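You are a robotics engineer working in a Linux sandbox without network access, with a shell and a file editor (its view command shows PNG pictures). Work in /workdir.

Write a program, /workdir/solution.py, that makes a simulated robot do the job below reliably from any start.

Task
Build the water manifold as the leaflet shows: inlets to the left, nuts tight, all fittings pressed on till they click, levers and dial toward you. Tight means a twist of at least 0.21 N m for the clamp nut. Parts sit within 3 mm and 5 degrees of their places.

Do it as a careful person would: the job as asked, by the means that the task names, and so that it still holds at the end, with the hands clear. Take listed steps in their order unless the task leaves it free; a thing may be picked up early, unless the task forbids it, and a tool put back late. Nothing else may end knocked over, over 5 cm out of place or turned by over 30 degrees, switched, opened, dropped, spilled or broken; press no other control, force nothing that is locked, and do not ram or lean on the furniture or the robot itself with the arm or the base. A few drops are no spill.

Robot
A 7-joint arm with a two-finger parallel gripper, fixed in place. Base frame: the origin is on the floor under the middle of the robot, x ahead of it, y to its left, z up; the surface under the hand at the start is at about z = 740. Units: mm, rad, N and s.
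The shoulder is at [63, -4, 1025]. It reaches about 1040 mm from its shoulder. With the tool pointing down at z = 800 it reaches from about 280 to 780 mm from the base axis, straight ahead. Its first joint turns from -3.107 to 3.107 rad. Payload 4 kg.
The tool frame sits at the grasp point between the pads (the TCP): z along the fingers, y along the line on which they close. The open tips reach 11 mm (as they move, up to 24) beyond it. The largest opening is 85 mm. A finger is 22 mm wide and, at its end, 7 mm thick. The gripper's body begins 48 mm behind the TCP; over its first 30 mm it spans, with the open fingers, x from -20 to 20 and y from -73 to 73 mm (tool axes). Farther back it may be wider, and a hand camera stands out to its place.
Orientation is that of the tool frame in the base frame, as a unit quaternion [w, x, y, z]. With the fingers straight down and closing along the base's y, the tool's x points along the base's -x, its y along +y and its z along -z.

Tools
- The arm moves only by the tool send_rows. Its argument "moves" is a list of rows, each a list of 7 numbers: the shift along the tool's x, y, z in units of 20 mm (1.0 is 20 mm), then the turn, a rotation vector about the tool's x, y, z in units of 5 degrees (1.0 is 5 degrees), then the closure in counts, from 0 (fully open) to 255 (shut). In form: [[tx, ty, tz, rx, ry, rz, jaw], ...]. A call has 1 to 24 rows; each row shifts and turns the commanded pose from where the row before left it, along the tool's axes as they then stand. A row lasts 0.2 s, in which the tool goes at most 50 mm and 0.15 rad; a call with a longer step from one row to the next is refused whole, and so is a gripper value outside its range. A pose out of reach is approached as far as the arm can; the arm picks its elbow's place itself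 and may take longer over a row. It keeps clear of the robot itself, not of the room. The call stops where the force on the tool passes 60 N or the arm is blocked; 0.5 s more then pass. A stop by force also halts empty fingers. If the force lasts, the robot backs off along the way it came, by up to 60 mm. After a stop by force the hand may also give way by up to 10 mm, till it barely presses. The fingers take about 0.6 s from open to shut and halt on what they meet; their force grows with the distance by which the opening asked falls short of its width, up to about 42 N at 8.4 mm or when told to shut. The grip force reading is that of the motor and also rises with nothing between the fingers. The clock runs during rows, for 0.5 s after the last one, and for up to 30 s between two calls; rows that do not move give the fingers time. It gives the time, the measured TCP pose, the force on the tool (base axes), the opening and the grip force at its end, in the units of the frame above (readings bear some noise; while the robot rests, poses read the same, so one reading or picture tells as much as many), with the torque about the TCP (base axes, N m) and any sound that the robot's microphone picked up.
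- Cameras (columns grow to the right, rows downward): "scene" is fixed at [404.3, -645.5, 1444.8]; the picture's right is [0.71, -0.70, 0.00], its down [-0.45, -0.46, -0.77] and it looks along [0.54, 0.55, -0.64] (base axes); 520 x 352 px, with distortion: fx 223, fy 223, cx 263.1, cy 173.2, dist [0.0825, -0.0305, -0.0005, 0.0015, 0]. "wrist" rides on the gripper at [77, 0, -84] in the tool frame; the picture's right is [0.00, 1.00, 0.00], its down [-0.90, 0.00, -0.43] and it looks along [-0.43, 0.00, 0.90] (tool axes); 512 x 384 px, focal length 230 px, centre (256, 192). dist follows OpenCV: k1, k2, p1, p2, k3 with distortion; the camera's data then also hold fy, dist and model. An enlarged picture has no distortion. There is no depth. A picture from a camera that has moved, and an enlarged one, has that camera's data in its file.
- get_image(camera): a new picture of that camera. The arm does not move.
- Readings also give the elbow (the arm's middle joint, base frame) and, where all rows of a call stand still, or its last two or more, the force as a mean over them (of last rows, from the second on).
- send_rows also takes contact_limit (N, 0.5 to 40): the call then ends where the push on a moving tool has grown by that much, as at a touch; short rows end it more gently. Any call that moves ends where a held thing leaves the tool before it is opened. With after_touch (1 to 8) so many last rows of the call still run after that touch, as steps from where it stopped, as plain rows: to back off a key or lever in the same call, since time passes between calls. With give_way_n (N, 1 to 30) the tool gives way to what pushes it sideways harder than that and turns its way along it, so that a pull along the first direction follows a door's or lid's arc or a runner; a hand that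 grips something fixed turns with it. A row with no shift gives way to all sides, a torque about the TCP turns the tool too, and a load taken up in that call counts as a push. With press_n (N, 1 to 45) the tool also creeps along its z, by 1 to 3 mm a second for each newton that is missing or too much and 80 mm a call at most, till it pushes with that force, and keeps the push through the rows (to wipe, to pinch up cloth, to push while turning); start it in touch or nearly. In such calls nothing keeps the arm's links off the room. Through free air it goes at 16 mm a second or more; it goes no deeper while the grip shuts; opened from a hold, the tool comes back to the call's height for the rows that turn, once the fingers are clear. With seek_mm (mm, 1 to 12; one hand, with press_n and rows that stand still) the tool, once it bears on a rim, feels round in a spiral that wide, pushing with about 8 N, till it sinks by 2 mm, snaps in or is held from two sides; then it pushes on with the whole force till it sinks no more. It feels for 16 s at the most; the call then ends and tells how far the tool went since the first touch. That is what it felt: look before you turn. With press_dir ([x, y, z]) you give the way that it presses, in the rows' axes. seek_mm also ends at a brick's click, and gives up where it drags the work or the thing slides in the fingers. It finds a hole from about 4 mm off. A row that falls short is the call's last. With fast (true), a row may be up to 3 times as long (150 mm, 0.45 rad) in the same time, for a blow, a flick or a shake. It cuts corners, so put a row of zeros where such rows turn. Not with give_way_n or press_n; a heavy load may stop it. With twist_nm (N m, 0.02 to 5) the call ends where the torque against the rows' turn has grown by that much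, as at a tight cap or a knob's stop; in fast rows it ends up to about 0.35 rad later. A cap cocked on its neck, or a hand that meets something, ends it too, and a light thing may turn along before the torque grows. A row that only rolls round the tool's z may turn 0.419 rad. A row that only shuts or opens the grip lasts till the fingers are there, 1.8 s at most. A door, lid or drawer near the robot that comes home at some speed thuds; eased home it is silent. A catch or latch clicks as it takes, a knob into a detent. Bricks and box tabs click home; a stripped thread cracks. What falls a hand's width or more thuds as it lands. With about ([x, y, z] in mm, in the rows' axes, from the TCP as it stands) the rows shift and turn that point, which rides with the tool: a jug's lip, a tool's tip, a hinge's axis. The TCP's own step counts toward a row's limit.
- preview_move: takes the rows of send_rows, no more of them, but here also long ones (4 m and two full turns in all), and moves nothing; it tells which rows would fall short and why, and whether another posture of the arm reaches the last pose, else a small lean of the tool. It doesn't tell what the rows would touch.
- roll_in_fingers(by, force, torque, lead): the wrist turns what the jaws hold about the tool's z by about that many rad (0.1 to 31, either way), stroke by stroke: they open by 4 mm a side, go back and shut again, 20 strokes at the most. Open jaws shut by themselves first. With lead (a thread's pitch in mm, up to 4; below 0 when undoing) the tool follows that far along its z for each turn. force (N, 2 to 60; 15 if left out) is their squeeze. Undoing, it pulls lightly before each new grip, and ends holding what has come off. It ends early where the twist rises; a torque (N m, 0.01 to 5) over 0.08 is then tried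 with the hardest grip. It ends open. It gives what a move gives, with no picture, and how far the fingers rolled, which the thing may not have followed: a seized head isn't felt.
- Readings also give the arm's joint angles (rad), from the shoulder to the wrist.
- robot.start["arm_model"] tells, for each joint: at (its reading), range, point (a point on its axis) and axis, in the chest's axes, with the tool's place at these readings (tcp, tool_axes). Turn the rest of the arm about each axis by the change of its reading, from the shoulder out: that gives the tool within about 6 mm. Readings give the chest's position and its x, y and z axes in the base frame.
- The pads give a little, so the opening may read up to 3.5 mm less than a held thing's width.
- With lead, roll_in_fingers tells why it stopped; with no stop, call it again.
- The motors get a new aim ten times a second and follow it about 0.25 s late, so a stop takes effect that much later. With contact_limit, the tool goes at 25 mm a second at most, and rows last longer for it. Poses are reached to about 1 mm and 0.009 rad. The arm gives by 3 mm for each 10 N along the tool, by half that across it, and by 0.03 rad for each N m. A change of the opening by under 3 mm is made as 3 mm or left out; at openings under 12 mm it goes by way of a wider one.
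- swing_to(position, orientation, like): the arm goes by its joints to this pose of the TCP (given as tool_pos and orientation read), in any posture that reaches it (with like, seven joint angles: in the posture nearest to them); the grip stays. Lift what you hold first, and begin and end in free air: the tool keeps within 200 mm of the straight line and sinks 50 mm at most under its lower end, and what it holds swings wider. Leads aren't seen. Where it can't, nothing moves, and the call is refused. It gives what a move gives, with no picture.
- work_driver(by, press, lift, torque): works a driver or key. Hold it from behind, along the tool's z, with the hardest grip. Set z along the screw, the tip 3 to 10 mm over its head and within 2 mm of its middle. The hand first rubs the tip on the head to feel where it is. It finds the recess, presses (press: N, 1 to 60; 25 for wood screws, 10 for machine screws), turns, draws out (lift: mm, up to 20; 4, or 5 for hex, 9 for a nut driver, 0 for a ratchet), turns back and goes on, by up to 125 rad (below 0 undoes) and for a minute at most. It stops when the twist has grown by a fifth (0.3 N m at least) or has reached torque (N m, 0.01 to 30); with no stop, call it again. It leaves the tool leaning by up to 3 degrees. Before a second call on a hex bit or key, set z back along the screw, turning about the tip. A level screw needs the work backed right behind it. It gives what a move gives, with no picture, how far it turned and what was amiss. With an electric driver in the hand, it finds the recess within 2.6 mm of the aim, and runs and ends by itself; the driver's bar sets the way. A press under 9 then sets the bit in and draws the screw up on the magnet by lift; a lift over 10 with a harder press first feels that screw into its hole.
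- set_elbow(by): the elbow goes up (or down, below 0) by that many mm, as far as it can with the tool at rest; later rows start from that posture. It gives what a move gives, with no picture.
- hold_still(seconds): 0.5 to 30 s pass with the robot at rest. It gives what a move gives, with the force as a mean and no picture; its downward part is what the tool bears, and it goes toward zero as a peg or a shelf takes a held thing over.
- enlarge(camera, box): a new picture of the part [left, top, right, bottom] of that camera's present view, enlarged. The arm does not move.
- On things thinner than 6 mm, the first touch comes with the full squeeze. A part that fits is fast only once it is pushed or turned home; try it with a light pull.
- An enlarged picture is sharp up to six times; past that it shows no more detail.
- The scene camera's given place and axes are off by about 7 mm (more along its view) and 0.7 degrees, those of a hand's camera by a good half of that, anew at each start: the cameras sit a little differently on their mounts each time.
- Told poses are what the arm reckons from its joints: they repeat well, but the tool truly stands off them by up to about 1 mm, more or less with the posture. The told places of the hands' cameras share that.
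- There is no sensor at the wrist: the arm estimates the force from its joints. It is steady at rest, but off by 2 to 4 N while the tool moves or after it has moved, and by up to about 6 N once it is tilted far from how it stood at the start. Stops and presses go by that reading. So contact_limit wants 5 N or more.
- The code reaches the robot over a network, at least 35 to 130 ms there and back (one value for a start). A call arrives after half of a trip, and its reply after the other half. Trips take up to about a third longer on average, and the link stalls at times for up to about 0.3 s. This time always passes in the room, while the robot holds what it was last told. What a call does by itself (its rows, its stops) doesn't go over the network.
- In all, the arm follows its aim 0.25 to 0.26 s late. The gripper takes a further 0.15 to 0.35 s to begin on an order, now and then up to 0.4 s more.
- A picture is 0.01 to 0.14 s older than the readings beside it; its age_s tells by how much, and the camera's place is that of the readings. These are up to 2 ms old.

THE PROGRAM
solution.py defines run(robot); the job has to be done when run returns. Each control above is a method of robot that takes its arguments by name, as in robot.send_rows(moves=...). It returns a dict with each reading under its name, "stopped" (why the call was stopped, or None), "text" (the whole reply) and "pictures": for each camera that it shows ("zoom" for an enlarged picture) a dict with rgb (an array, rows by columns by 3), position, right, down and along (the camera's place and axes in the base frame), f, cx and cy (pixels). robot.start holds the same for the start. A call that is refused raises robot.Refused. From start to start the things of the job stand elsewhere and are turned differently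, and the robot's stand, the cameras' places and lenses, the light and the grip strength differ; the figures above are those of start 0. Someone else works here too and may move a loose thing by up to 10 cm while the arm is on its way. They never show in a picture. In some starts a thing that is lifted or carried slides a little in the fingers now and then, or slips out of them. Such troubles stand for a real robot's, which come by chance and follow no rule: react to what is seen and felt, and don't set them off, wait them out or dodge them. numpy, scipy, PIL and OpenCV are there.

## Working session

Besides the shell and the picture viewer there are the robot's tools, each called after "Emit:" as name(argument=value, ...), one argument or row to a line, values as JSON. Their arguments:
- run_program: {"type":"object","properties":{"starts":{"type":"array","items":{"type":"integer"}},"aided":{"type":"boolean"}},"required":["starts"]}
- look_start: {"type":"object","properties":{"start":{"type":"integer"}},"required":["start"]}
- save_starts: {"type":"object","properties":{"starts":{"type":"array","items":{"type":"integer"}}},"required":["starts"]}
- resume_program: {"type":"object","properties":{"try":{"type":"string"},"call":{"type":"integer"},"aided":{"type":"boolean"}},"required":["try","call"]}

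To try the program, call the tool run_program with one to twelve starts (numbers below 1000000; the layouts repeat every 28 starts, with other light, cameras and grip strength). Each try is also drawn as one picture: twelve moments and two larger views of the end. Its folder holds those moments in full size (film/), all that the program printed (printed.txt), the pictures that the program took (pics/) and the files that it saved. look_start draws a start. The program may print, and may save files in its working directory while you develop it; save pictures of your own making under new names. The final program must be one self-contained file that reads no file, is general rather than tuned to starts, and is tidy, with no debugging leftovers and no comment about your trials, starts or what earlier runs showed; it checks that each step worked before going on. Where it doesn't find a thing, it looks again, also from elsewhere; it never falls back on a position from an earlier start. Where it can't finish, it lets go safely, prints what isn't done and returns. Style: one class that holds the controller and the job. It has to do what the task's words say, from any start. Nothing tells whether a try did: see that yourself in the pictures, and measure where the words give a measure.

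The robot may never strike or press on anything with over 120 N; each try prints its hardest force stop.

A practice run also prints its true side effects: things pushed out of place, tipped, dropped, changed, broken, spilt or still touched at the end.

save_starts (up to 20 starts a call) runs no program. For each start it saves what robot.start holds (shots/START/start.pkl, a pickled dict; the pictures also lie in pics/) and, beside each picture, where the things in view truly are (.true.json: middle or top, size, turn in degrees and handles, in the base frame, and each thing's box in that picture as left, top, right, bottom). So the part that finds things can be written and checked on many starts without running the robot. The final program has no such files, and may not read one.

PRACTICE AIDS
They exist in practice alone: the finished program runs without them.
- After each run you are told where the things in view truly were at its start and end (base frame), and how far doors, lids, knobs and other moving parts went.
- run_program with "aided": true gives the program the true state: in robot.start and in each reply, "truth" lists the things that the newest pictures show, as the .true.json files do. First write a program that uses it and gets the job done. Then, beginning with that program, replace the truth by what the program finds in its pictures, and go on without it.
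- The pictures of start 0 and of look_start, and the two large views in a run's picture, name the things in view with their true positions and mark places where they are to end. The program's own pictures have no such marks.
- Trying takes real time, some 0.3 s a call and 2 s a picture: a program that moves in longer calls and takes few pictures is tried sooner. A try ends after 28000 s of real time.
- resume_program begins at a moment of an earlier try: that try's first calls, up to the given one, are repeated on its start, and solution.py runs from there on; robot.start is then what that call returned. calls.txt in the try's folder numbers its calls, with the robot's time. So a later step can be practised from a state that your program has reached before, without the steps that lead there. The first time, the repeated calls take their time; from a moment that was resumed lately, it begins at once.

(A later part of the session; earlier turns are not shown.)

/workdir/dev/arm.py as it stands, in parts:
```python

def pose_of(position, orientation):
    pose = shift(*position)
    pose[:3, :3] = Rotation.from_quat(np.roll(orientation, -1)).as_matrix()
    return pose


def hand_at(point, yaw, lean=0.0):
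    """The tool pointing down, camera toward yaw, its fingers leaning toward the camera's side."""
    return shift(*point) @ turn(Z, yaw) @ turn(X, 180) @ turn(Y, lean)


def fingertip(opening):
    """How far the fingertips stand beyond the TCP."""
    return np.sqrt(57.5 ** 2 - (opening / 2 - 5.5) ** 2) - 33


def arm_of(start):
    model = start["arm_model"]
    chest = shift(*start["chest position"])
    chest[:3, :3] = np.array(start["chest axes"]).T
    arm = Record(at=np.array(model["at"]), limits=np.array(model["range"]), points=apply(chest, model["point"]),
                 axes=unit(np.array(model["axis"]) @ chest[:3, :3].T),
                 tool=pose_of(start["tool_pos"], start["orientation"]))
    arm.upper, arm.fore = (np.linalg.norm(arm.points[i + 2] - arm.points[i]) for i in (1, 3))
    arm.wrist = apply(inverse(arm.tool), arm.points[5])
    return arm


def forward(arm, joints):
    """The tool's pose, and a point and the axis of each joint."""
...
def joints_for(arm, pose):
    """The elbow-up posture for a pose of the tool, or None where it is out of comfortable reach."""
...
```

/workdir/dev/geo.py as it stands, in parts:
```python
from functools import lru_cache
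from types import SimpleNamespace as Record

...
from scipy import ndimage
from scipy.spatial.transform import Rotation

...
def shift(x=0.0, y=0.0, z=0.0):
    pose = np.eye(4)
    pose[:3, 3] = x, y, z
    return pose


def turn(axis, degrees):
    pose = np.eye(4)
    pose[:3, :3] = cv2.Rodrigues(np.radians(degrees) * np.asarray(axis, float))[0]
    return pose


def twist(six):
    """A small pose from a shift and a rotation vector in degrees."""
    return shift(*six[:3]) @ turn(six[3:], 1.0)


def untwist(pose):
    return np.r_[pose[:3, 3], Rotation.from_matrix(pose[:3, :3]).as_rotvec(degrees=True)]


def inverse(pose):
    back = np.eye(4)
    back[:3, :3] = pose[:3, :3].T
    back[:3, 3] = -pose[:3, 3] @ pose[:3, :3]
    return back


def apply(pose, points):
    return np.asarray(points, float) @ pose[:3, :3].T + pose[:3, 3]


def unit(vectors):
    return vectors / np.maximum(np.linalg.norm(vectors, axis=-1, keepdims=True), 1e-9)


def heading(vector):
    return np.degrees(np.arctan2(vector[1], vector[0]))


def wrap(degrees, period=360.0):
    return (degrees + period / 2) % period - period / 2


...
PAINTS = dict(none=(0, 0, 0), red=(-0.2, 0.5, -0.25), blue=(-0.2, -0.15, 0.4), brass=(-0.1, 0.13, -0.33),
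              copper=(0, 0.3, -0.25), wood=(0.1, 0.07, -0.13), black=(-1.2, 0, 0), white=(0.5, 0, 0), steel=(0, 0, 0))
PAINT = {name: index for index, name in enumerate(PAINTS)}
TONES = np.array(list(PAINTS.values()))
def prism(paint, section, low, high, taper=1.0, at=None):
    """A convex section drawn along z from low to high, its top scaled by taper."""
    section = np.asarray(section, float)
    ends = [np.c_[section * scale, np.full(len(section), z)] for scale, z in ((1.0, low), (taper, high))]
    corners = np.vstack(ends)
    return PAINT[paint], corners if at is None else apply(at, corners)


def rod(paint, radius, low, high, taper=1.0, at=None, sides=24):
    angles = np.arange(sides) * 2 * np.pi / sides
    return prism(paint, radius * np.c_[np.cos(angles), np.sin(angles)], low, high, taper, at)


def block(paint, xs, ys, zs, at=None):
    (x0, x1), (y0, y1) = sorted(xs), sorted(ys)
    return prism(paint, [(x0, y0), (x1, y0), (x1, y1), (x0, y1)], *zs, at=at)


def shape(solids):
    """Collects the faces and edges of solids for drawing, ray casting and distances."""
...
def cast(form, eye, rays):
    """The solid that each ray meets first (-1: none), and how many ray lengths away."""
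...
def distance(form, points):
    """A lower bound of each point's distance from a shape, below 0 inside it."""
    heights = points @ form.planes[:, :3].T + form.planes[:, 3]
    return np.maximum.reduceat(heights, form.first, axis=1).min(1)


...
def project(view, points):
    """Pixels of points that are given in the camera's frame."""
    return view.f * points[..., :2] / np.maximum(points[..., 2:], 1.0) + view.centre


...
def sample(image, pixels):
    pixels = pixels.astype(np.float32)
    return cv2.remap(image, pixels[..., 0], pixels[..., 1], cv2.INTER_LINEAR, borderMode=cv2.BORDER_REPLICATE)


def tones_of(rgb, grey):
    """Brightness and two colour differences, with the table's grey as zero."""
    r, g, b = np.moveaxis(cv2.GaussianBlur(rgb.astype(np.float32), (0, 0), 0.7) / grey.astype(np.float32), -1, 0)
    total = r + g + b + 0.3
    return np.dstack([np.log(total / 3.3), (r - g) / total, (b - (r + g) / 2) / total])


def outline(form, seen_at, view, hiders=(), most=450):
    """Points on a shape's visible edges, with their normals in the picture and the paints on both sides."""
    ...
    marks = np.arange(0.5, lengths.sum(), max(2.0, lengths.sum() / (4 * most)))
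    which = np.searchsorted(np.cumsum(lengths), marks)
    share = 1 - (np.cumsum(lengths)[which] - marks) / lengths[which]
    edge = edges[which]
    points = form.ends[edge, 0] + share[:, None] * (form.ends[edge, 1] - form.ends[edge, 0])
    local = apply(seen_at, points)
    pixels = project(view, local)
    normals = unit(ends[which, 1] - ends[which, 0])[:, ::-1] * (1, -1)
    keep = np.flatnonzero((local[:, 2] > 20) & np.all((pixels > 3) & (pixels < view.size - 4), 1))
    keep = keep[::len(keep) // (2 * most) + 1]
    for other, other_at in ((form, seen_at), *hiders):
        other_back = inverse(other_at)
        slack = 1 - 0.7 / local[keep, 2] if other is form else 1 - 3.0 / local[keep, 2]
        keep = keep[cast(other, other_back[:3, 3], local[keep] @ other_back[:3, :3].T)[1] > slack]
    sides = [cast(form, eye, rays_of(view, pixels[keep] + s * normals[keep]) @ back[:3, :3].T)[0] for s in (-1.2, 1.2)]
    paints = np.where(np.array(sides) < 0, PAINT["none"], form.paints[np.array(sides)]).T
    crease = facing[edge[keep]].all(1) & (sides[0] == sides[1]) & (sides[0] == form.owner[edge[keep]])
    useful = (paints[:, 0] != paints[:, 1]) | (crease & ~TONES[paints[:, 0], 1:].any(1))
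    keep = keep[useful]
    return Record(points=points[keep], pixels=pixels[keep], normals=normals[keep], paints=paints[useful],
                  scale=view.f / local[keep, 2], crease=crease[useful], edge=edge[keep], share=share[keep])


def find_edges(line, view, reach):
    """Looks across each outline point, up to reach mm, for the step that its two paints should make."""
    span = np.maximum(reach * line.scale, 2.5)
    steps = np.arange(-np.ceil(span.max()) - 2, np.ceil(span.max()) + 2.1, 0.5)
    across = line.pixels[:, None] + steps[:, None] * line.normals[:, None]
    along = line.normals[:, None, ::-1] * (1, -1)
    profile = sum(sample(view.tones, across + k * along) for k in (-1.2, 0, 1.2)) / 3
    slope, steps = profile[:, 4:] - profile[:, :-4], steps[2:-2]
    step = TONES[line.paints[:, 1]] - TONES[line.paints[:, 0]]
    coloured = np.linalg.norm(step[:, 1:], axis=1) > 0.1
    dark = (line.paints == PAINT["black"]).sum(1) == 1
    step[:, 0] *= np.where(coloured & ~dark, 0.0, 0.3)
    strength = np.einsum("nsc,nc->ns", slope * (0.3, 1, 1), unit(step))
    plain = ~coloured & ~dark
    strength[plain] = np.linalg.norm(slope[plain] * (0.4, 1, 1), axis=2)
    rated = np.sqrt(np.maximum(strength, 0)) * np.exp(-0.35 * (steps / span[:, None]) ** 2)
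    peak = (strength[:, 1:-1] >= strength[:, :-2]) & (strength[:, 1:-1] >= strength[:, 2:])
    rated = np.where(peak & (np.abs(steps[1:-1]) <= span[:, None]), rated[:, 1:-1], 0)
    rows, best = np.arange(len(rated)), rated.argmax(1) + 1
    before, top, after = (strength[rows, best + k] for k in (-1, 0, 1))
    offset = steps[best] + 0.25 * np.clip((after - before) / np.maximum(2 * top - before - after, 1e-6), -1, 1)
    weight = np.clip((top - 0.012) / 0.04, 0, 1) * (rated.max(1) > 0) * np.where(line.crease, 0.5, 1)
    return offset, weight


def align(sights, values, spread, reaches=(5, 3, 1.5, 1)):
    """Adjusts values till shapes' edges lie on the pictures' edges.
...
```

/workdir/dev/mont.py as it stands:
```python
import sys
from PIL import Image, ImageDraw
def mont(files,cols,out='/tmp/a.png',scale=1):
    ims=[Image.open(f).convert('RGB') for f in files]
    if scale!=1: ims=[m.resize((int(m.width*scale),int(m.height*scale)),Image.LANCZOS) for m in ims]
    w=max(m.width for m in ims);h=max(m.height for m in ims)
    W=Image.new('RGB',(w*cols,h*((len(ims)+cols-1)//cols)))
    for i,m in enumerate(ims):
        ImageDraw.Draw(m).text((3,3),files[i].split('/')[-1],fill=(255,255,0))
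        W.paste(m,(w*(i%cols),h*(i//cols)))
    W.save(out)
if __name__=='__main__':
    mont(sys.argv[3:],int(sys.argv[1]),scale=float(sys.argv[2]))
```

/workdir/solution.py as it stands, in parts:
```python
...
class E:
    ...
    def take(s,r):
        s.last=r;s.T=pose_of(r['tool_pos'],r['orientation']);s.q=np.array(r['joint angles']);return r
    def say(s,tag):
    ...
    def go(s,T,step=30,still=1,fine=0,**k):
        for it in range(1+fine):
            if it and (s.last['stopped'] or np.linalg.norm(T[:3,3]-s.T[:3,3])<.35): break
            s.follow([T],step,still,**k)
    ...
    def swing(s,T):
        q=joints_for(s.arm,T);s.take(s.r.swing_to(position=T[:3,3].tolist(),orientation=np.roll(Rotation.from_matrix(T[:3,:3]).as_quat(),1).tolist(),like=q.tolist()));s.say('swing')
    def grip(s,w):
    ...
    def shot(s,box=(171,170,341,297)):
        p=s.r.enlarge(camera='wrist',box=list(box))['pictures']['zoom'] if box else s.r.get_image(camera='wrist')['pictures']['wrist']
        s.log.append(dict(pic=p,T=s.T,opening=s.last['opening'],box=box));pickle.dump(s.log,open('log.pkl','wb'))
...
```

View /tmp/a.png

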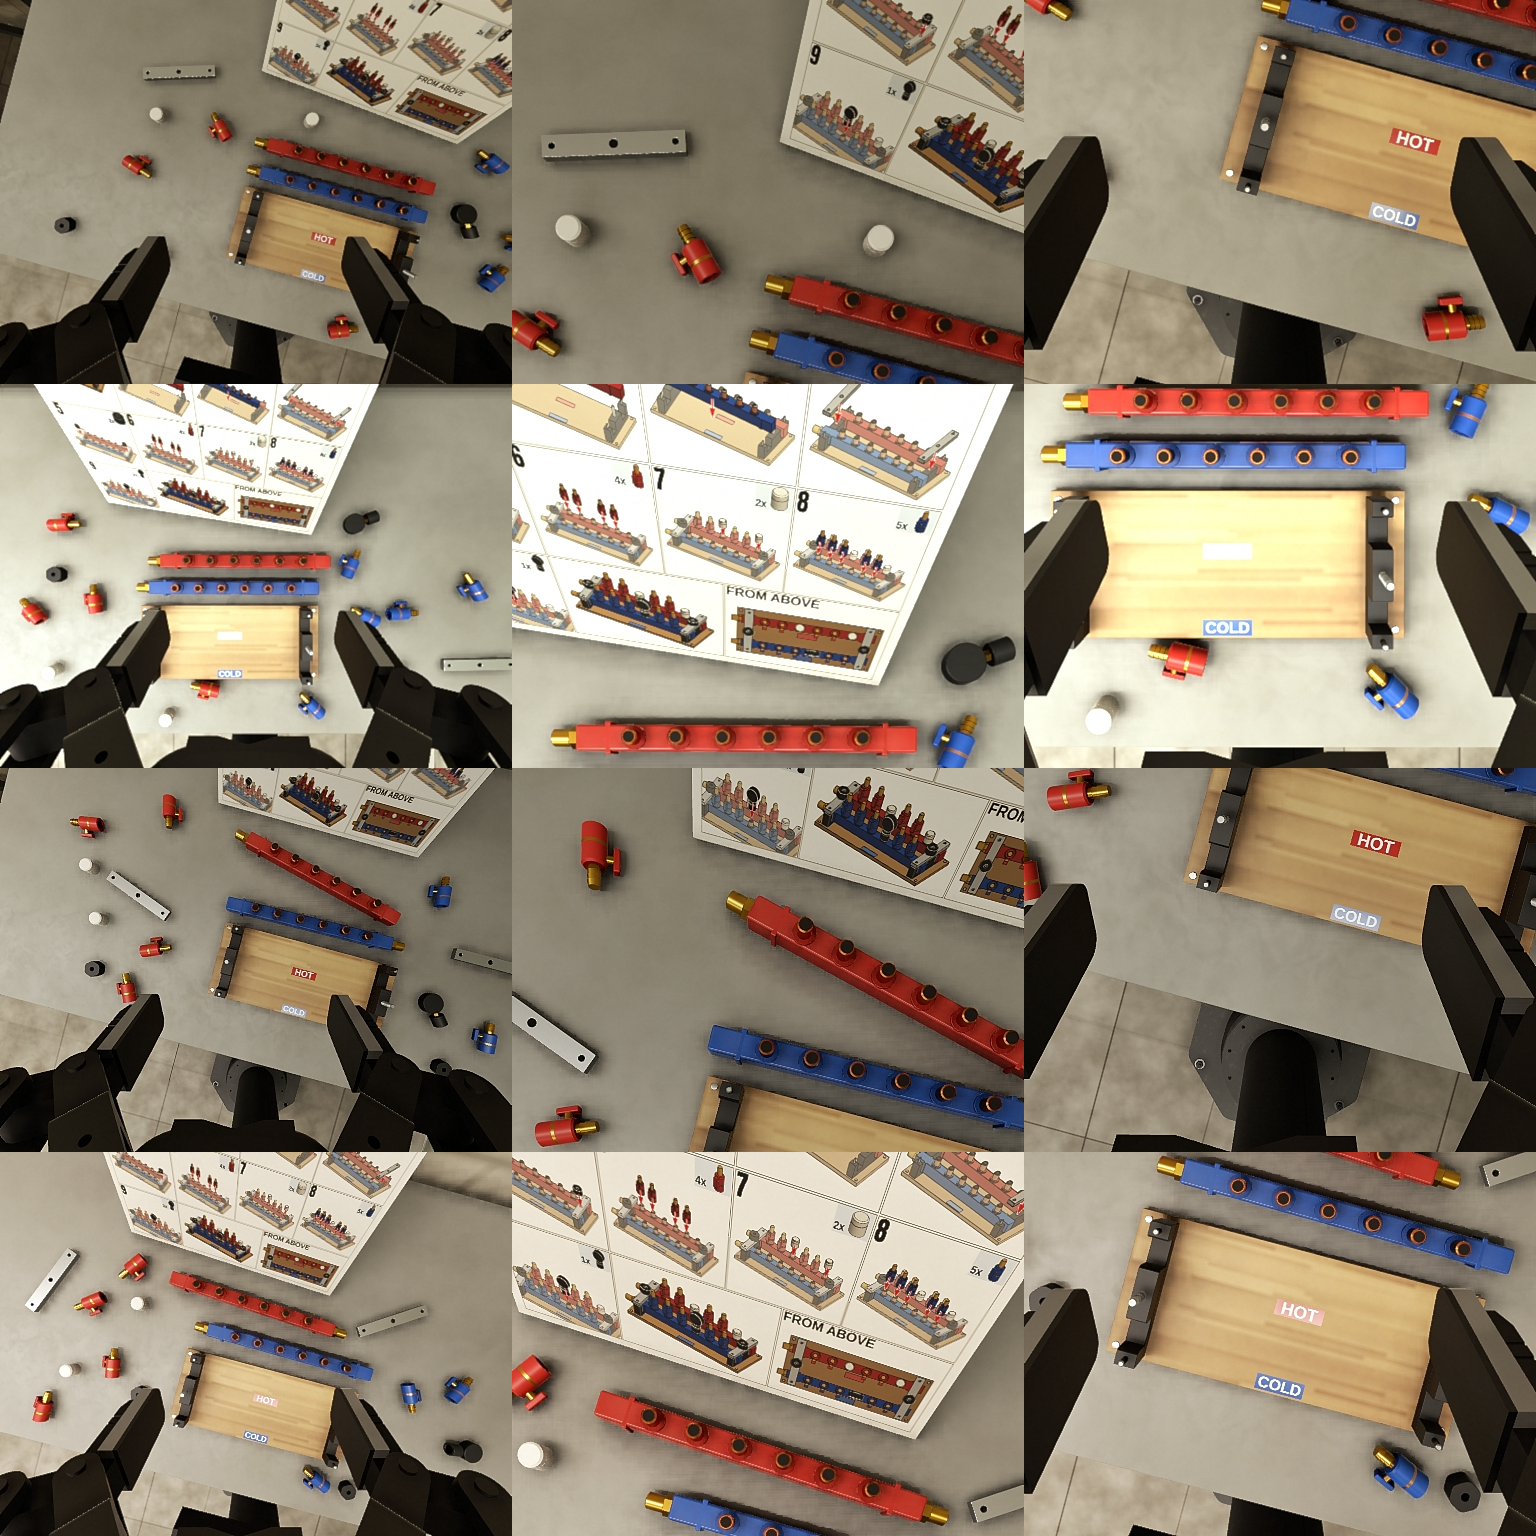

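```bash
cd /workdir; cp dev/find.py dev/find_old.py; python3 - <<'E'
import re
p='dev/geo.py';s=open(p).read()
s=s.replace("from functools import lru_cache\n","import heapq\nfrom functools import lru_cache\n")
s=s.replace("black=(-1.2, 0, 0), white=(0.5, 0, 0), steel=(0, 0, 0))","black=(-1.2, 0, 0), hole=(-1.2, 0, 0),\n              white=(0.5, 0, 0), paper=(0.5, 0, 0), steel=(0, 0, 0))")
s=s.replace('''    dark = (line.paints == PAINT["black"]).sum(1) == 1''','''    dark = (TONES[line.paints, 0] < -1).sum(1) == 1''')
s=s.replace('''    keep = np.flatnonzero((local[:, 2] > 20) & np.all((pixels > 3) & (pixels < view.size - 4), 1))
''','''    keep = np.flatnonzero(shown(view, local))
''')
s=s.replace('''def tones_of(rgb, grey):''','''def shown(view, points):
    """Which points of the camera's frame lie in the picture and beside the fingers."""
    pixels = np.clip(project(view, points), 0, view.size - 1).astype(int)
    return (points[..., 2] > 20) & (view.clear[pixels[..., 1], pixels[..., 0]] > 0)


def tones_of(rgb, grey):''')
s=s.replace('''    useful = (paints[:, 0] != paints[:, 1]) | (crease & ~TONES[paints[:, 0], 1:].any(1))
''','''    useful = (paints[:, 0] != paints[:, 1]) | (crease & ~TONES[paints[:, 0], 1:].any(1))
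''')
s=s.replace("crease=crease[useful], edge=edge[keep], share=share[keep])","crease=crease[useful])")
open(p,'w').write(s)
p='dev/arm.py';s=open(p).read()
s=s.replace('''                 axes=unit(np.array(model["axis"]) @ chest[:3, :3].T),
                 tool=pose_of(start["tool_pos"], start["orientation"]))''','''                 axes=unit(np.array(model["axis"]) @ chest[:3, :3].T),
                 tool=pose_of(start["tool_pos"], start["orientation"]))''').replace(' limits=np.array(model["range"]),','')
s="\n\n# ---------------------------------------------------------------- the arm\n"+s
open(p,'w').write(s)
E
cat > dev/parts.py <<'E'


# ---------------------------------------------------------------- the things of the job

PITCH = 44.0            # between the spigots of a bar
SPIGOT_TOP = 45.0       # over the underside of a bar
SOCKET_DEPTH = 16.0     # of a fitting that has clicked home
BOARD_TOP = 10.0        # this and the next four: over the table
SADDLE_FLOOR = 23.8
POST_TOP = 45.5
STRAP_SEAT = 49.8
STUD_TOP = 75.0


def board_solids():
    solids = [block("wood", (-75, 75), (-180, 180), (0, BOARD_TOP))]
    for side in (1, -1):
        at, wide = shift(0, 150 * side), (-10, 10)
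        upright = at @ turn(X, 90)
        middle = [(-26, 23.3), (26, 23.3), (26, 42), (24, POST_TOP), (-24, POST_TOP), (-26, 42)]
        solids += [block("black", (-70, 70), wide, (BOARD_TOP, 23.3), at), prism("black", middle, *wide, at=upright),
                   rod("steel", 4, POST_TOP, STUD_TOP, at=at)]
        for end in (1, -1):
            post = np.array([(54, 23.3), (70, 23.3), (70, POST_TOP), (56, POST_TOP), (54, 42)]) * (end, 1)
            solids += [prism("black", post, *wide, at=upright),
                       rod("steel", 2.8, POST_TOP, 58.5, at=at @ shift(62 * end), sides=16),
                       rod("steel", 3.6, BOARD_TOP, 10.8, at=shift(66 * end, 171 * side), sides=16)]
    return solids


def spigot_at(index):
    """The top of a bar's spigot, counted from the inlet."""
    return shift(0, (2.5 - index) * PITCH, SPIGOT_TOP)


def bar_solids(colour):
    inlet = shift(0, 0, 13) @ turn(X, -90)
    solids = [block(colour, (-12.5, 12.5), (-168, 168), (0, 25.6)), rod("brass", 11.4, 168, 176, at=inlet, sides=6),
              rod("brass", 8.7, 176, 194, at=inlet)]
    solids += [block(colour, (-16, 16), (133.3 * end, 138.5 * end), (0.5, 25.5)) for end in (1, -1)]
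    for at in map(spigot_at, range(6)):
        solids += [rod("copper", 7.3, -19.4, -1, at=at), rod("copper", 7.3, -1, 0, 0.87, at),
                   rod("black", 5.5, 0, 0.1, at=at)]
    return solids


def valve_solids(colour):
    return [rod(colour, 12.5, 0, 15.8), rod("brass", 12.5, 15.8, 18.8), rod(colour, 12.5, 18.8, 35.7),
            rod(colour, 12.5, 35.7, 38, 0.83), rod("brass", 6.4, 38, 53), rod("brass", 6.4, 53, 58, 0.85),
            rod("brass", 4.2, 11, 18.4, at=shift(0, 0, 29) @ turn(Y, -90)),
            block(colour, (-25, -18.4), (-4.3, 4.3), (17.3, 40.5))]


def gauge_solids():
    dial = shift(0, 0, 47) @ turn(Y, -90)
    return [rod("black", 12.4, 0, 21), rod("brass", 6, 21, 28, sides=6), rod("black", 20, -8.7, 8.7, at=dial)]


def strap_solids():
    holes = [rod("hole", radius, 10, 10.05, at=shift(x)) for x, radius in ((0, 4.7), (62, 3.6), (-62, 3.6))]
    return [block("steel", (-72, 72), (-11, 11), (0, 10))] + holes


def nut_solids():
    section = [turn(Z, 60 * k)[:2, :2] @ (14.3, side) for k in range(6) for side in (-6, 6)]
    return [prism("black", section, 0, 18)]


def cap_solids():
    return [rod("white", 12.5, 0, 23.7), rod("white", 12.5, 23.7, 26, 0.84)]


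def leaflet_solids():
    return [block("paper", (0, 3), (-210, 210), (0, 297), at=turn(Y, 20))]


def cloud_of(form, spacing):
    """Points that cover a shape: its edges, and its faces as seen from the six sides."""
    lengths = np.linalg.norm(form.ends[:, 1] - form.ends[:, 0], axis=1)
    points = [np.linspace(*ends, int(length / spacing) + 2) for ends, length in zip(form.ends, lengths)]
    low, high = form.corners.min(0), form.corners.max(0)
    for axis in range(3):
        lines = [np.arange(low[k], high[k], spacing) if k != axis else [form.middle[k]] for k in range(3)]
        sheet = np.stack(np.meshgrid(*lines), -1).reshape(-1, 3)
        for eye in form.middle + 1e4 * np.outer((1, -1), np.eye(3)[axis]):
            hit, depth = cast(form, eye, sheet - eye)
            points.append(eye + (sheet - eye)[hit >= 0] * depth[hit >= 0, None])
    points = np.vstack(points)
    return points[np.unique(np.round(points / (0.7 * spacing)), axis=0, return_index=True)[1]]


def pinch(centre, axis, width, depths, around=False, final=False, cost=0.0):
    """A place for the pads. They close along the axis, or anywhere around it. depths: how far the tips go past the
    centre, at least and at most. A final pinch is one by which the thing can be put in."""
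    return Record(centre=centre, axis=axis, width=width, depths=depths, around=around, final=final, cost=cost)


def lying(height, middle, pitch, roll):
    """A fitting on its side, its top toward x."""
    return shift(0, 0, height) @ turn(Y, pitch) @ turn(Z, roll) @ shift(0, 0, -middle)


def kind_of(name, solids, keys, pinches=(), rests=(), period=360, count=1, spacing=3.0, berth=0.0):
    """keys weigh the paints that give a thing away; rests are the ways it can lie besides upright; berth is the
    extra room that the hand leaves it."""
    form = shape(solids)
    return Record(name=name, form=form, keys=keys, pinches=pinches, rests=[np.eye(4), *rests], period=period,
                  count=count, cloud=cloud_of(form, spacing), berth=berth)


def bar_kind(colour):
    pinches = [pinch((0, y, 13), X, 25.5, (0, 7), final=True, cost=abs(y) / 8) for y in (0, 25, -25)]
    return kind_of(f"{colour} bar", bar_solids(colour), {colour: 0.55, "brass": 0.15}, pinches)


def valve_kind(colour, count):
    pinches = [pinch((0, 0, 50), Z, 13, (10.5, 10.5), around=True, final=True),
               pinch((0, 0, 50), Z, 13, (2, 3), around=True, cost=0.5),
               pinch((0, 0, 4), Z, 25, (2, 5), around=True, cost=0.5), pinch((0, 0, 29), Z, 58, (2, 9), cost=1.5)]
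    rests = [lying(12.5, 29, 90, roll) for roll in (108.5, -108.5)]
    return kind_of(f"{colour} valve", valve_solids(colour), {colour: 0.5, "brass": 0.2}, pinches, rests, count=count)


KINDS = {kind.name: kind for kind in (
    kind_of("board", board_solids(), dict(wood=0.55, black=0.2), period=180, spacing=4.0),
    bar_kind("red"),
    bar_kind("blue"),
    kind_of("leaflet", leaflet_solids(), dict(paper=0.6), spacing=12.0, berth=12.0),
    valve_kind("red", 4),
    valve_kind("blue", 5),
    kind_of("gauge", gauge_solids(), dict(black=0.55, brass=0.1), rests=[lying(11.3, 33.5, 94.4, 180)], pinches=[
        pinch((0, 0, 40), X, 17.4, (17.5, 17.5), final=True), pinch((0, 0, 47), X, 40, (-2, 6), around=True),
        pinch((0, 0, 10), Z, 24.8, (2, 5), around=True, cost=2), pinch((0, 0, 33.5), Z, 67, (-2, 8), cost=2)]),
    kind_of("nut", nut_solids(), dict(black=0.55), period=60, count=2, pinches=[
        pinch((0, 0, 9), turn(Z, yaw)[:3, 0], 28.8, (-3, 3), final=True) for yaw in (0, 60, 120)]),
    kind_of("cap", cap_solids(), dict(white=0.4), period=10, count=2, pinches=[
        pinch((0, 0, 13), Z, 25, (1, 5), around=True, final=True)]),
    kind_of("strap", strap_solids(), dict(hole=0.35), period=180, count=2, pinches=[
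        pinch((x, 0, 5), Y, 22, (-7, 3.5), final=True, cost=abs(x) / 10) for x in (0, 20, -20)]),
)}


def step_of(name, base, seat, entry):
    """One part of the build: its seat on the thing that takes it, and how far above the seat the two first meet."""
    return Record(kind=KINDS[name], base=base, seat=seat, entry=entry)


def fittings(name, bar, spigots):
    return [step_of(name, bar, spigot_at(index) @ shift(0, 0, -SOCKET_DEPTH), SOCKET_DEPTH) for index in spigots]


# The leaflet's steps. On the board x points away from the robot and y to its left.
STEPS = [step_of("red bar", "board", shift(40, 0, SADDLE_FLOOR), POST_TOP - SADDLE_FLOOR),
         step_of("blue bar", "board", shift(-40, 0, SADDLE_FLOOR), POST_TOP - SADDLE_FLOOR),
         *(step_of("strap", "board", shift(0, y, STRAP_SEAT), STUD_TOP - STRAP_SEAT) for y in (150, -150)),
         *(step_of("nut", "board", shift(0, y, STRAP_SEAT + 10), STUD_TOP - STRAP_SEAT - 10) for y in (150, -150)),
         *fittings("red valve", "red bar", (0, 1, 3, 4)),
         *fittings("cap", "red bar", (2, 5)),
         *fittings("blue valve", "blue bar", (0, 1, 2, 4, 5)),
         *fittings("gauge", "blue bar", (3,))]


@lru_cache(maxsize=None)
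def hand_form(inner, opening):
    """The hand in the tool frame, its pads filling what they sweep from the opening down to inner."""
    tip, half = fingertip(inner), opening / 2
    solids = [rod("black", 47, -330, -92, sides=8), block("black", (-62, -20), (-21, 21), (-128, -85)),
              block("black", (20, 104), (-16, 16), (-125, -77)), block("black", (40, 80), (-46, 46), (-165, -138)),
              block("black", (-20, 20), (-half - 32, half + 32), (-92, -48))]
    for side in (1, -1):
        back = np.array([(half + 6, tip - 6), (half + 15, tip - 24), (half + 27, tip - 48), (half + 27, -48),
                         (half + 2, -48), (half + 2, tip - 37)]) * (side, 1)
        solids += [block("black", (-11, 11), (side * inner / 2, side * (half + 7.3)), (fingertip(opening) - 38, tip)),
                   prism("black", back, -11, 11, at=turn(Z, 90) @ turn(X, 90)),
                   block("black", (-19, 19), (side * (half + 2), side * (half + 30)), (-48, tip - 40))]
    return shape(solids)


def upright(pose):
    return pose[2, 2] > 0.95


def holds_of(kind, pose, lowest):
    """The ways in which the hand could take a thing from above, with the fingertips no lower than a height."""
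    for grip in kind.pinches:
        centre, axis = apply(pose, grip.centre), pose[:3, :3] @ grip.axis
        if grip.around and abs(axis[2]) > 0.9:
            yaws = [(heading(pose[:3, 1]) + 90 + a, 0.5 * abs(np.sin(np.radians(a)))) for a in range(0, 360, 15)]
        elif grip.around or abs(axis[2]) < 0.2:
            yaws = [(heading(axis) + a + (0 if grip.around else 90), 0.0) for a in (0, 180)]
        else:
            continue
        for lean in (0, 15, -15, 25, -25, 35, 45, 55):
            room = (centre[2] - lowest - 11 * abs(np.sin(np.radians(lean)))) / np.cos(np.radians(lean))
            if room >= grip.depths[0]:
                onward = shift(0, 0, min(room, grip.depths[1]) - fingertip(grip.width))
                for yaw, askew in yaws:
                    hand = hand_at(centre, yaw, lean) @ onward
                    for spare, cost in ((15, 0.0), (7, 1.0)):
                        yield Record(hand=hand, width=grip.width, opening=min(round(grip.width + spare), 85),
                                     final=grip.final and lean == 0 and upright(pose), lean=lean, centre=grip.centre,
                                     cost=grip.cost + askew + cost)
E
cat > dev/find.py <<'E'


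# ---------------------------------------------------------------- finding things on the table

def likeness(chart, paint):
    """How much each cell of a chart looks like a paint, from 0 to 1."""
    light, colour, cell = chart.tones[..., 0], chart.tones[..., 1:], chart.cell
    strength = np.linalg.norm(colour, axis=2)
    grey = np.clip((0.09 - strength) / 0.04, 0, 1)
    if paint == "black":
        dark = np.clip((-0.4 - light) / 0.3, 0, 1) * np.clip((0.16 - strength) / 0.06, 0, 1)
        wide = cv2.morphologyEx((dark > 0.5).astype(np.uint8), cv2.MORPH_OPEN, np.ones((int(52 / cell),) * 2))
        return dark * (cv2.dilate(wide, np.ones((int(40 / cell),) * 2)) == 0)
    if paint == "hole":
        return np.clip((ndimage.grey_closing(light, int(13 / cell) | 1) - light - 0.15) / 0.3, 0, 1)
    if paint == "paper":
        busy = cv2.blur(np.linalg.norm(chart.edges, axis=2), (int(30 / cell),) * 2)
        white = cv2.blur(np.clip(light / 0.12, 0, 1) * grey, (int(30 / cell),) * 2)
        return np.clip((busy - 0.15) / 0.15, 0, 1) * np.clip(white / 0.3, 0, 1)
    if paint == "white":
        coarse = cv2.resize(light, None, fx=cell / 8, fy=cell / 8, interpolation=cv2.INTER_AREA)
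        around = cv2.resize(ndimage.median_filter(coarse, 9), light.shape[::-1])
        return np.clip((light - around - 0.02) / 0.1, 0, 1) * grey
    wanted = TONES[PAINT[paint], 1:]
    along = colour @ unit(wanted)
    vivid = np.clip(along / np.linalg.norm(wanted) / 0.25 - 0.8, 0, 1)
    return vivid * np.clip((along / (strength + 1e-6) - 0.84) / 0.08, 0, 1)


def grain(tones):
    """Two maps that hold the direction of edges as a doubled angle; faint edges count less."""
    weighed = tones * np.float32((0.5, 1, 1))
    dx, dy = (cv2.Sobel(weighed, cv2.CV_32F, *order, ksize=1, scale=0.5) for order in ((1, 0), (0, 1)))
    xx, yy, xy = (cv2.transform(product, np.ones((1, 3))) for product in (dx * dx, dy * dy, dx * dy))
    total = xx + yy + 0.015 ** 2
    return cv2.merge([(xx - yy) / total, 2 * xy / total])


def chart_of(views, middle, half, cell=2.0):
    """Lays pictures flat on the level square round a point; each cell comes from the one that shows it best."""
    steps = np.arange(-np.ceil(half / cell), np.ceil(half / cell) + 1) * cell
    points = np.stack(np.meshgrid(middle[0] + steps, middle[1] + steps, [middle[2]]), -1)[:, :, 0]
    cells = points.shape[:2]
    chart = Record(points=points, cell=cell, tones=np.zeros((*cells, 3), np.float32), paints={},
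                   edges=np.zeros((*cells, 2), np.float32), source=np.full(cells, -1),
                   eyes=[view.pose[:3, 3] for view in views])
    best = np.zeros(cells)
    for index, view in enumerate(views):
        local = apply(inverse(view.pose), points)
        worth = shown(view, local) * view.f * (view.pose[2, 3] - middle[2]) ** 2 / np.linalg.norm(local, axis=2) ** 3
        better = worth > best
        if better.any():
            blur = 0.4 * cell * np.median(view.f / local[better, 2])
            tones = sample(cv2.GaussianBlur(view.tones, (0, 0), blur), project(view, local))
            chart.tones[better], chart.edges[better] = tones[better], grain(tones)[better]
            best[better], chart.source[better] = worth[better], index
    chart.free = chart.source >= 0
    return chart


def flatten(corners, eye, corner, cell):
    """Where points fall on a chart as seen from an eye, in sixteenths of a cell."""
    flat = eye[:2] + (corners - eye)[:, :2] * (eye[2] - corner[2]) / np.maximum(eye[2] - corners[:, 2:], 20)
    return np.round((flat - corner[:2]) / cell * 16).astype(np.int32)


def cover(chart, solids, pose):
    """Strikes the cells that a known thing takes up off a chart."""
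    for index, eye in enumerate(chart.eyes):
        mask = np.zeros(chart.free.shape, np.uint8)
        for _, corners in solids:
            hull = cv2.convexHull(flatten(apply(pose, corners), eye, chart.points[0, 0], chart.cell))
            cv2.fillConvexPoly(mask, hull, 1, cv2.LINE_8, 4)
        chart.free &= (cv2.dilate(mask, np.ones((5, 5))) == 0) | (chart.source != index)


def sketch(form, pose, eye, corner, size, cell):
    """Paints a shape as a chart would show it from an eye. Gives the paints and their tones."""
    paints, shade = np.zeros((size, size), np.uint8), np.zeros((size, size), np.float32)
    solids = [(paint, apply(pose, corners)) for paint, corners in form.solids]
    solids.sort(key=lambda solid: (round(solid[1][:, 2].mean()), -np.linalg.norm(solid[1].mean(0) - eye)))
    for paint, corners in solids:
        marks = flatten(corners, eye, corner, cell)
        hull = cv2.convexHull(marks)
        cv2.fillConvexPoly(paints, hull, paint, cv2.LINE_8, 4)
        cv2.fillConvexPoly(shade, hull, -0.3, cv2.LINE_8, 4)
        axis = corners[len(corners) // 2:].mean(0) - corners[:len(corners) // 2].mean(0)
        if axis[2] > 0.95 * np.linalg.norm(axis):
            cv2.fillConvexPoly(shade, marks[len(marks) // 2:], 0.3, cv2.LINE_8, 4)
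    tones = TONES.astype(np.float32)[paints]
    tones[..., 0] += shade
    return paints, tones


def template_of(kind, paints, tones, cell):
    """Weights that rate a piece of a chart: the key paints inside and not round them, and edges along the outline."""
    layers, ring = [], np.ones((2 * int(np.ceil(max(5, 2 * kind.berth) / cell)) + 1,) * 2, np.uint8)
    for paint, weight in kind.keys.items():
        inside = (paints == PAINT[paint]).astype(np.uint8)
        around = cv2.dilate(inside, ring) - inside
        layers.append(weight * (inside / max(inside.sum(), 1) - 0.7 * around / max(around.sum(), 1)))
    edges = grain(cv2.GaussianBlur(tones, (0, 0), 0.5))
    edges *= (1 - sum(kind.keys.values())) / max(np.linalg.norm(edges, axis=2).sum(), 1)
    return np.dstack(layers + [edges]).astype(np.float32)


def search(chart, kind, floor, allowed, least=0.3):
    """Allowed places of a chart where a thing seems to rest on a floor, best first: (score, pose)."""
    for paint in kind.keys:
        if paint not in chart.paints:
            chart.paints[paint] = likeness(chart, paint).astype(np.float32)
    thin = max(1, round(kind.form.radius / 45 / chart.cell))
    features = np.dstack([chart.paints[paint] for paint in kind.keys] + [chart.edges]) * chart.free[..., None]
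    features = cv2.blur(features, (thin | 1,) * 2)[::thin, ::thin]
    cell, points, source = chart.cell * thin, chart.points[::thin, ::thin], chart.source[::thin, ::thin]
    rim = int((np.linalg.norm(kind.form.corners, axis=1).max() + 12) / cell)

    def template(trial, at, eye):
        corner = at - (rim * cell, rim * cell, 0)
        return template_of(kind, *sketch(kind.form, shift(*at[:2], floor) @ trial, eye, corner, 2 * rim + 1, cell), cell)

    window = rim // 2 | 1
    key = template(kind.rests[-1], points[0, 0], points[0, 0] + (-100, 0, 450))[..., 0] > 0
    usual = cv2.blur(key.astype(np.float32), (window, window))[rim, rim]
    hopeful = allowed[::thin, ::thin] & (source >= 0) & (cv2.blur(features[..., 0], (window, window)) > 0.3 * usual)
    features = np.pad(features, ((rim, rim), (rim, rim), (0, 0)))
    step = min(12.0, np.degrees(2 * cell / kind.form.radius))
    trials = []
    for rest in kind.rests:
        period = kind.period if upright(rest) else 360
        trials += [turn(Z, yaw) @ rest for yaw in np.linspace(0, period, int(np.ceil(period / step)), endpoint=False)]
    best, which = np.zeros(hopeful.shape, np.float32), np.zeros(hopeful.shape, int)
    tile = int(max(160, kind.form.radius) / cell)
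    labels = cv2.connectedComponents(hopeful.astype(np.uint8))[1]
    for label, (rows, columns) in enumerate(ndimage.find_objects(labels), 1):
        for top, left in product(range(rows.start, rows.stop, tile), range(columns.start, columns.stop, tile)):
            area = np.s_[top:min(top + tile, rows.stop), left:min(left + tile, columns.stop)]
            cells = np.argwhere(labels[area] == label)
            if len(cells) < 3:
                continue
            at = tuple(cells[np.argmin(np.abs(cells - cells.mean(0)).sum(1))] + (top, left))
            piece = features[top:area[0].stop + 2 * rim, left:area[1].stop + 2 * rim]
            for index, trial in enumerate(trials):
                weights = template(trial, points[at], chart.eyes[source[at]])
                score = cv2.matchTemplate(piece, weights, cv2.TM_CCORR) * hopeful[area]
                which[area][score > best[area]] = index
                best[area] = np.maximum(best[area], score)
    peaks = np.argwhere((best > least) & (best == ndimage.maximum_filter(best, int(16 / cell) | 1)))
    found = [(float(best[r, c]), shift(*points[r, c, :2], floor) @ trials[which[r, c]]) for r, c in peaks]
    return sorted(found, key=lambda item: -item[0])
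E
sed -i 's/^from functools import lru_cache$/from functools import lru_cache\nfrom itertools import product/; ' dev/geo.py
sed -i 's/xx, yy, xy = (cv2.transform(product, np.ones((1, 3))) for product in/xx, yy, xy = (cv2.transform(term, np.ones((1, 3))) for term in/' dev/find.py
df -h /workdir /tmp | tail -2; grep -h -m3 -i "heard" runs/021_start0/*.txt | head; tail -5 runs/008_start0/calls.txt | cut -c1-250; grep -h "roll" runs/008_start0/printed.txt | cut -c1-600 | head -4
```

```text
/dev/vda        252G  1.7G   80G   3% /
/dev/vda        252G  1.7G   80G   3% /
x 2 16.8 [ 1.  1. 21.] [-0.31  0.01  0.08] HEARD [([494.0, 115.0, 822.0], -90.0, 0)]
69 272.6 s roll_in_fingers
70 273.8 s send_rows
71 275.4 s send_rows
72 275.5 s enlarge
73 275.6 s enlarge
roll [460.3, -100.3, 832.7] F [-0.3, 1.8, 0.9] w 47.6 0.0 None ['mean force: [-0.39, 1.88, 0.71]', 'fingers rolled: 16.581', 'strokes: 6']
roll [460.4, -99.9, 831.5] F [-0.1, 0.3, 0.9] w 47.6 0.2 None ['mean force: [-0.05, 0.54, 0.95]', 'fingers rolled: 12.566', 'strokes: 5']
roll [460.0, -99.5, 830.1] F [-0.4, 1.6, 0.9] w 47.9 0.1 the twist at the wrist rose to the torque asked for ['mean force: [-0.3, 1.81, 0.9]', 'fingers rolled: 7.854', 'strokes: 5', 'stopped: the twist at the wrist rose to the torque asked for']
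fingers rolled: 7.854
```

```bash
cd /workdir; python3 - <<'E'
p='dev/parts.py';s=open(p).read()
s=s.replace('''def holds_of(kind, pose, lowest):
    """The ways in which the hand could take a thing from above, with the fingertips no lower than a height."""
    for grip in kind.pinches:
''','''def holds_of(kind, pose, lowest, final):
    """The ways in which the hand could take a thing from above, with the fingertips no lower than a height."""
    for grip in kind.pinches:
        if final and not (grip.final and upright(pose)):
            continue
''').replace("for lean in (0, 15, -15, 25, -25, 35, 45, 55):","for lean in (0,) if final else (0, 15, -15, 25, -25, 35, 45, 55):").replace('''                                     final=grip.final and lean == 0 and upright(pose), lean=lean, centre=grip.centre,
                                     cost=grip.cost + askew + cost)''','''                                     centre=grip.centre, cost=grip.cost + askew + cost)''')
open(p,'w').write(s)
E
cat > dev/main.py <<'E'


# ---------------------------------------------------------------- the controller and the job

HOVER = 100.0           # how far back along its fingers the hand stands to look at a thing
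NUT_TORQUE = 0.35       # N m
THREAD_LEAD = 1.25
SURVEYS = (dict(azimuths=(15, -15, -45, 45, 75), radius=570), dict(azimuths=(90, 60, 30, 0, -30, -60), radius=500))
SURVEY_HEIGHT = 1110.0

# How far a fit may change a pose: shift, turn, and roll about the thing's own axis.
RESTING = (5, 5, 0.01, 0.01, 0.01, 10, 0.01)
LYING = (5, 5, 0.3, 1, 1, 10, 10)
SEATED = (2, 2, 0.01, 0.01, 0.01, 0.5, 0.01)
IN_HAND = (0.6, 0.3, 3, 0.7, 5, 0.7, 0.01)
ON_SPIGOT = (0.3, 0.3, 4, 0.3, 0.3, 10, 0.01)


class ManifoldBuilder:
    """Finds the parts with the wrist camera and builds the manifold step by step.

    InterruptedError means that a move or a check went wrong and the step is to be tried again;
    RuntimeError means that the job cannot go on.
    """

    def __init__(self, robot):
        self.robot = robot
        self.arm = arm_of(robot.start)
        self.axis = self.arm.points[0, :2]
        self.mount = np.eye(4)          # the camera's true pose in its told pose
        self.tints = []
        self.table = 740.0
        self.things = []
        self.places = [self.axis]       # where things were first seen: the room is free round these
        self.lost = []
        self.held = self.hold = self.grasp = None
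        self.jaw = 0.0
        self.clicked = False
        self.read(robot.start)

    # ------------------------------------------------------------ moving

    def read(self, reply):
        self.pose = pose_of(reply["tool_pos"], reply["orientation"])
        self.force, self.joints = np.array(reply["force"]), np.array(reply["joint angles"])
        self.opening = reply["opening"]
        self.clicked |= any(line.startswith("heard") and ("snap" in line or "click" in line)
                            for line in reply["text"].splitlines())

    def call(self, control, **arguments):
        reply = getattr(self.robot, control)(**arguments)
        self.read(reply)
        DEV.call(self, control, arguments, reply)  #D
        if self.held is not None and self.opening < self.hold.width - 5:
            dropped, self.held = self.held, None
            LOG("DROP", dropped.kind.name, self.pose[:3, 3])  #D
            self.lose(dropped, self.pose[:3, 3])
            raise InterruptedError
        return reply

    def rows_to(self, poses, stride):
        rows, last = [], self.pose
        for pose in poses:
            offset, rotation, axes = pose[:3, 3] - last[:3, 3], untwist(inverse(last) @ pose)[3:], last[:3, :3]
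            count = int(max(np.linalg.norm(offset) / stride, np.linalg.norm(rotation) / 8)) + 1
            for _ in range(count):
                rows.append([*(offset @ axes / count / 20), *(rotation / count / 5), self.jaw])
                axes = axes @ turn(rotation, 1 / count)[:3, :3]
            last = pose
        return rows + [[0] * 6 + [self.jaw]]

    def send(self, rows, **options):
        """Tells whether all rows ran."""
        rows = np.array(rows, float).tolist()
        return all(self.call("send_rows", moves=rows[first:first + 24], **options)["stopped"] is None
                   for first in range(0, len(rows), 24))

    def off(self, pose):
        """How far the hand is from a pose, a degree counting as a millimetre."""
        return np.linalg.norm(untwist(inverse(self.pose) @ pose))

    def move(self, *poses, stride=35, within=np.inf):
        """Goes straight through the poses, and corrects till it is near enough to the last."""
        for attempt in range(4):
            if not self.send(self.rows_to(poses[-1:] if attempt else poses, stride)):
                raise InterruptedError
            if self.off(poses[-1]) < within:
                break

    def touch(self, pose, limit=7, stride=3):
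        """Creeps to a pose, or till it meets something. Gives the way that is left."""
        self.send(self.rows_to([pose], stride), contact_limit=limit)
        return float((pose[:3, 3] - self.pose[:3, 3]) @ np.where(upright(-pose), -Z, unit(pose[:3, 3] - self.pose[:3, 3])))

    def nudge(self, offset):
        self.send(self.rows_to([shift(*offset) @ self.pose], 40))

    def relax(self, rest, keep=0.0):
        """Rises till the hand hardly presses."""
        for _ in range(4):
            excess = self.force[2] - rest[2] - keep
            if excess < 3:
                break
            self.nudge((0, 0, excess / 3))

    def set_jaw(self, opening):
        jaw = float(np.clip(3 * (85 - opening), 0, 255))
        if jaw != self.jaw:
            self.jaw = jaw
            self.send([[0] * 6 + [jaw]])

    def raised(self, pose, height, radius=np.inf):
        """A reachable pose at least so high over the table and at most so far out."""
        out = np.r_[pose[:2, 3] - self.axis, 0]
        lifted = shift(0, 0, max(0, self.table + height - pose[2, 3])) @ pose
        inward = max(0, np.linalg.norm(out) - radius)
        for extra in sorted(range(-160, 300, 20), key=abs):
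            moved = shift(*(-(inward + extra) * unit(out))) @ lifted
            if joints_for(self.arm, moved) is not None:
                return moved
        return None

    def path(self, goal, height, radius):
        first, last = self.raised(self.pose, height, radius), self.raised(goal, height, radius)
        if first is None or last is None:
            return None
        begin, end = joints_for(self.arm, first), joints_for(self.arm, last)
        count = int(max(np.abs(end - begin).max() / 0.1, np.linalg.norm(last[:3, 3] - first[:3, 3]) / 30)) + 1
        swing = [forward(self.arm, joints)[0] for joints in np.linspace(begin, end, count + 1)[1:-1]]
        return between(self.pose, first) + swing + [last] + between(last, goal)

    def travel(self, goal):
        """Goes to a pose by the lowest way that keeps clear of everything."""
        width = int(self.opening) + 1
        form = hand_form(width, width)

        def room(pose):
            bodies = [(form, pose)] + ([(self.held.kind.form, pose @ self.grasp)] if self.held else [])
            lowest = min(apply(at, body.corners)[:, 2].min() for body, at in bodies)
            return min((lowest - self.table) / 3, *(self.gap(body, at, [self.held]) for body, at in bodies))

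        wanted = min(20, room(self.pose) - 2, room(goal) - 2)
        for radius, height in product((np.inf, 480), (0, 130, 190, 260, 370)):
            path = self.path(goal, height, radius)
            if path is not None and all(room(pose) >= wanted for pose in path):
                self.move(*path, stride=48)
                if self.off(goal) > 6:
                    LOG("SHORT", self.off(goal), self.joints)  #D
                    self.move(goal)
                if self.off(goal) > 6:
                    break
                return
        LOG("NOPATH", wanted, goal[:3, 3])  #D
        raise InterruptedError

    def rise(self, azimuth):
        """Goes up to the height of the survey and takes on the posture that the plans count on."""
        goal = turn(Z, azimuth) @ hand_at((SURVEYS[0]["radius"], 0, SURVEY_HEIGHT + 10), 0, 25)
        self.move(shift(0, 0, SURVEY_HEIGHT + 10 - self.pose[2, 3]) @ self.pose)
        orientation = np.roll(Rotation.from_matrix(goal[:3, :3]).as_quat(), 1)
        self.call("swing_to", position=goal[:3, 3].tolist(), orientation=orientation.tolist(),
                  like=joints_for(self.arm, goal).tolist())

    # ------------------------------------------------------------ looking

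    def photograph(self, box=None):
        if box is None:
            picture = self.call("get_image", camera="wrist")["pictures"]["wrist"]
        else:
            picture = self.call("enlarge", camera="wrist", box=[int(side) for side in box])["pictures"]["zoom"]
        rgb = picture["rgb"]
        pixels = rgb[::4, ::4].reshape(-1, 3).astype(float)
        light = pixels.mean(1)
        lit = light > 0.45 * np.percentile(light, 80)
        if box is None and self.pose[2, 3] > SURVEY_HEIGHT - 20:
            self.tints.append(np.median(pixels[lit] / light[lit, None], 0))
        left, _, right = np.linalg.svd(np.array([picture["right"], picture["down"], picture["along"]]).T)
        told = shift(*picture["position"])
        told[:3, :3] = left @ right
        view = Record(tones=tones_of(rgb, np.median(self.tints, 0) * np.median(light[lit])), f=picture["f"],
                      centre=np.array([picture["cx"], picture["cy"]]) - 0.5, size=np.array(rgb.shape[1::-1]),
                      told=told, pose=told @ self.mount, clear=np.ones(rgb.shape[:2], np.uint8))
        view.rgb = rgb  #D
        width = int(self.opening)
        for _, corners in hand_form(width, width).solids[4:]:
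            marks = project(view, apply(inverse(view.pose) @ self.pose, corners))
            cv2.fillConvexPoly(view.clear, cv2.convexHull(np.clip(marks, -3e3, 3e3).astype(np.int32)), 0)
        border = 5 if self.held else int(view.f / 25) | 1
        view.clear = cv2.erode(view.clear, np.ones((border, border)), borderValue=0)
        if box is None:
            self.lens = Record(f=view.f, centre=view.centre, size=view.size, in_hand=inverse(self.pose) @ told)
        return view

    def close_up(self, *bodies):
        """An enlarged picture of shapes, each given with its pose."""
        back = inverse(self.pose @ self.lens.in_hand @ self.mount)
        marks = np.vstack([project(self.lens, apply(back @ pose, form.corners)) for form, pose in bodies])
        scale = np.clip(np.max((np.ptp(marks, axis=0) + 36) / self.lens.size), 0.25, 0.9)
        size = np.round(scale * self.lens.size / (4, 3)).min() * np.array((4, 3))
        corner = np.clip(np.round((marks.min(0) + marks.max(0) - size) / 2), 0, self.lens.size - size)
        return self.photograph([*corner, *(corner + size)])

    def overview(self):
        plain = self.photograph()
        width, height = plain.size
        return [plain] + [self.photograph((width / 4, top, 3 * width / 4, top + height / 2)) for top in (0, 0.44 * height)]

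    def survey(self, azimuths, radius):
        self.set_jaw(85)
        views = []
        for azimuth in azimuths:
            self.travel(turn(Z, azimuth) @ hand_at((radius, 0, SURVEY_HEIGHT), 0, 25))
            views += self.overview()
        return views

    def hiders(self, view, form, pose, skip):
        """The things that may stand between a camera and a shape, with their poses in the camera."""
        eye, middle, found = view.pose[:3, 3], apply(pose, form.middle), []
        lowest = apply(pose, form.corners)[:, 2].min()
        for other in self.things:
            at = self.pose @ self.grasp if other is self.held else other.pose
            corners = apply(at, other.kind.form.corners)
            aside = np.linalg.norm(np.cross(apply(at, other.kind.form.middle) - eye, unit(middle - eye)))
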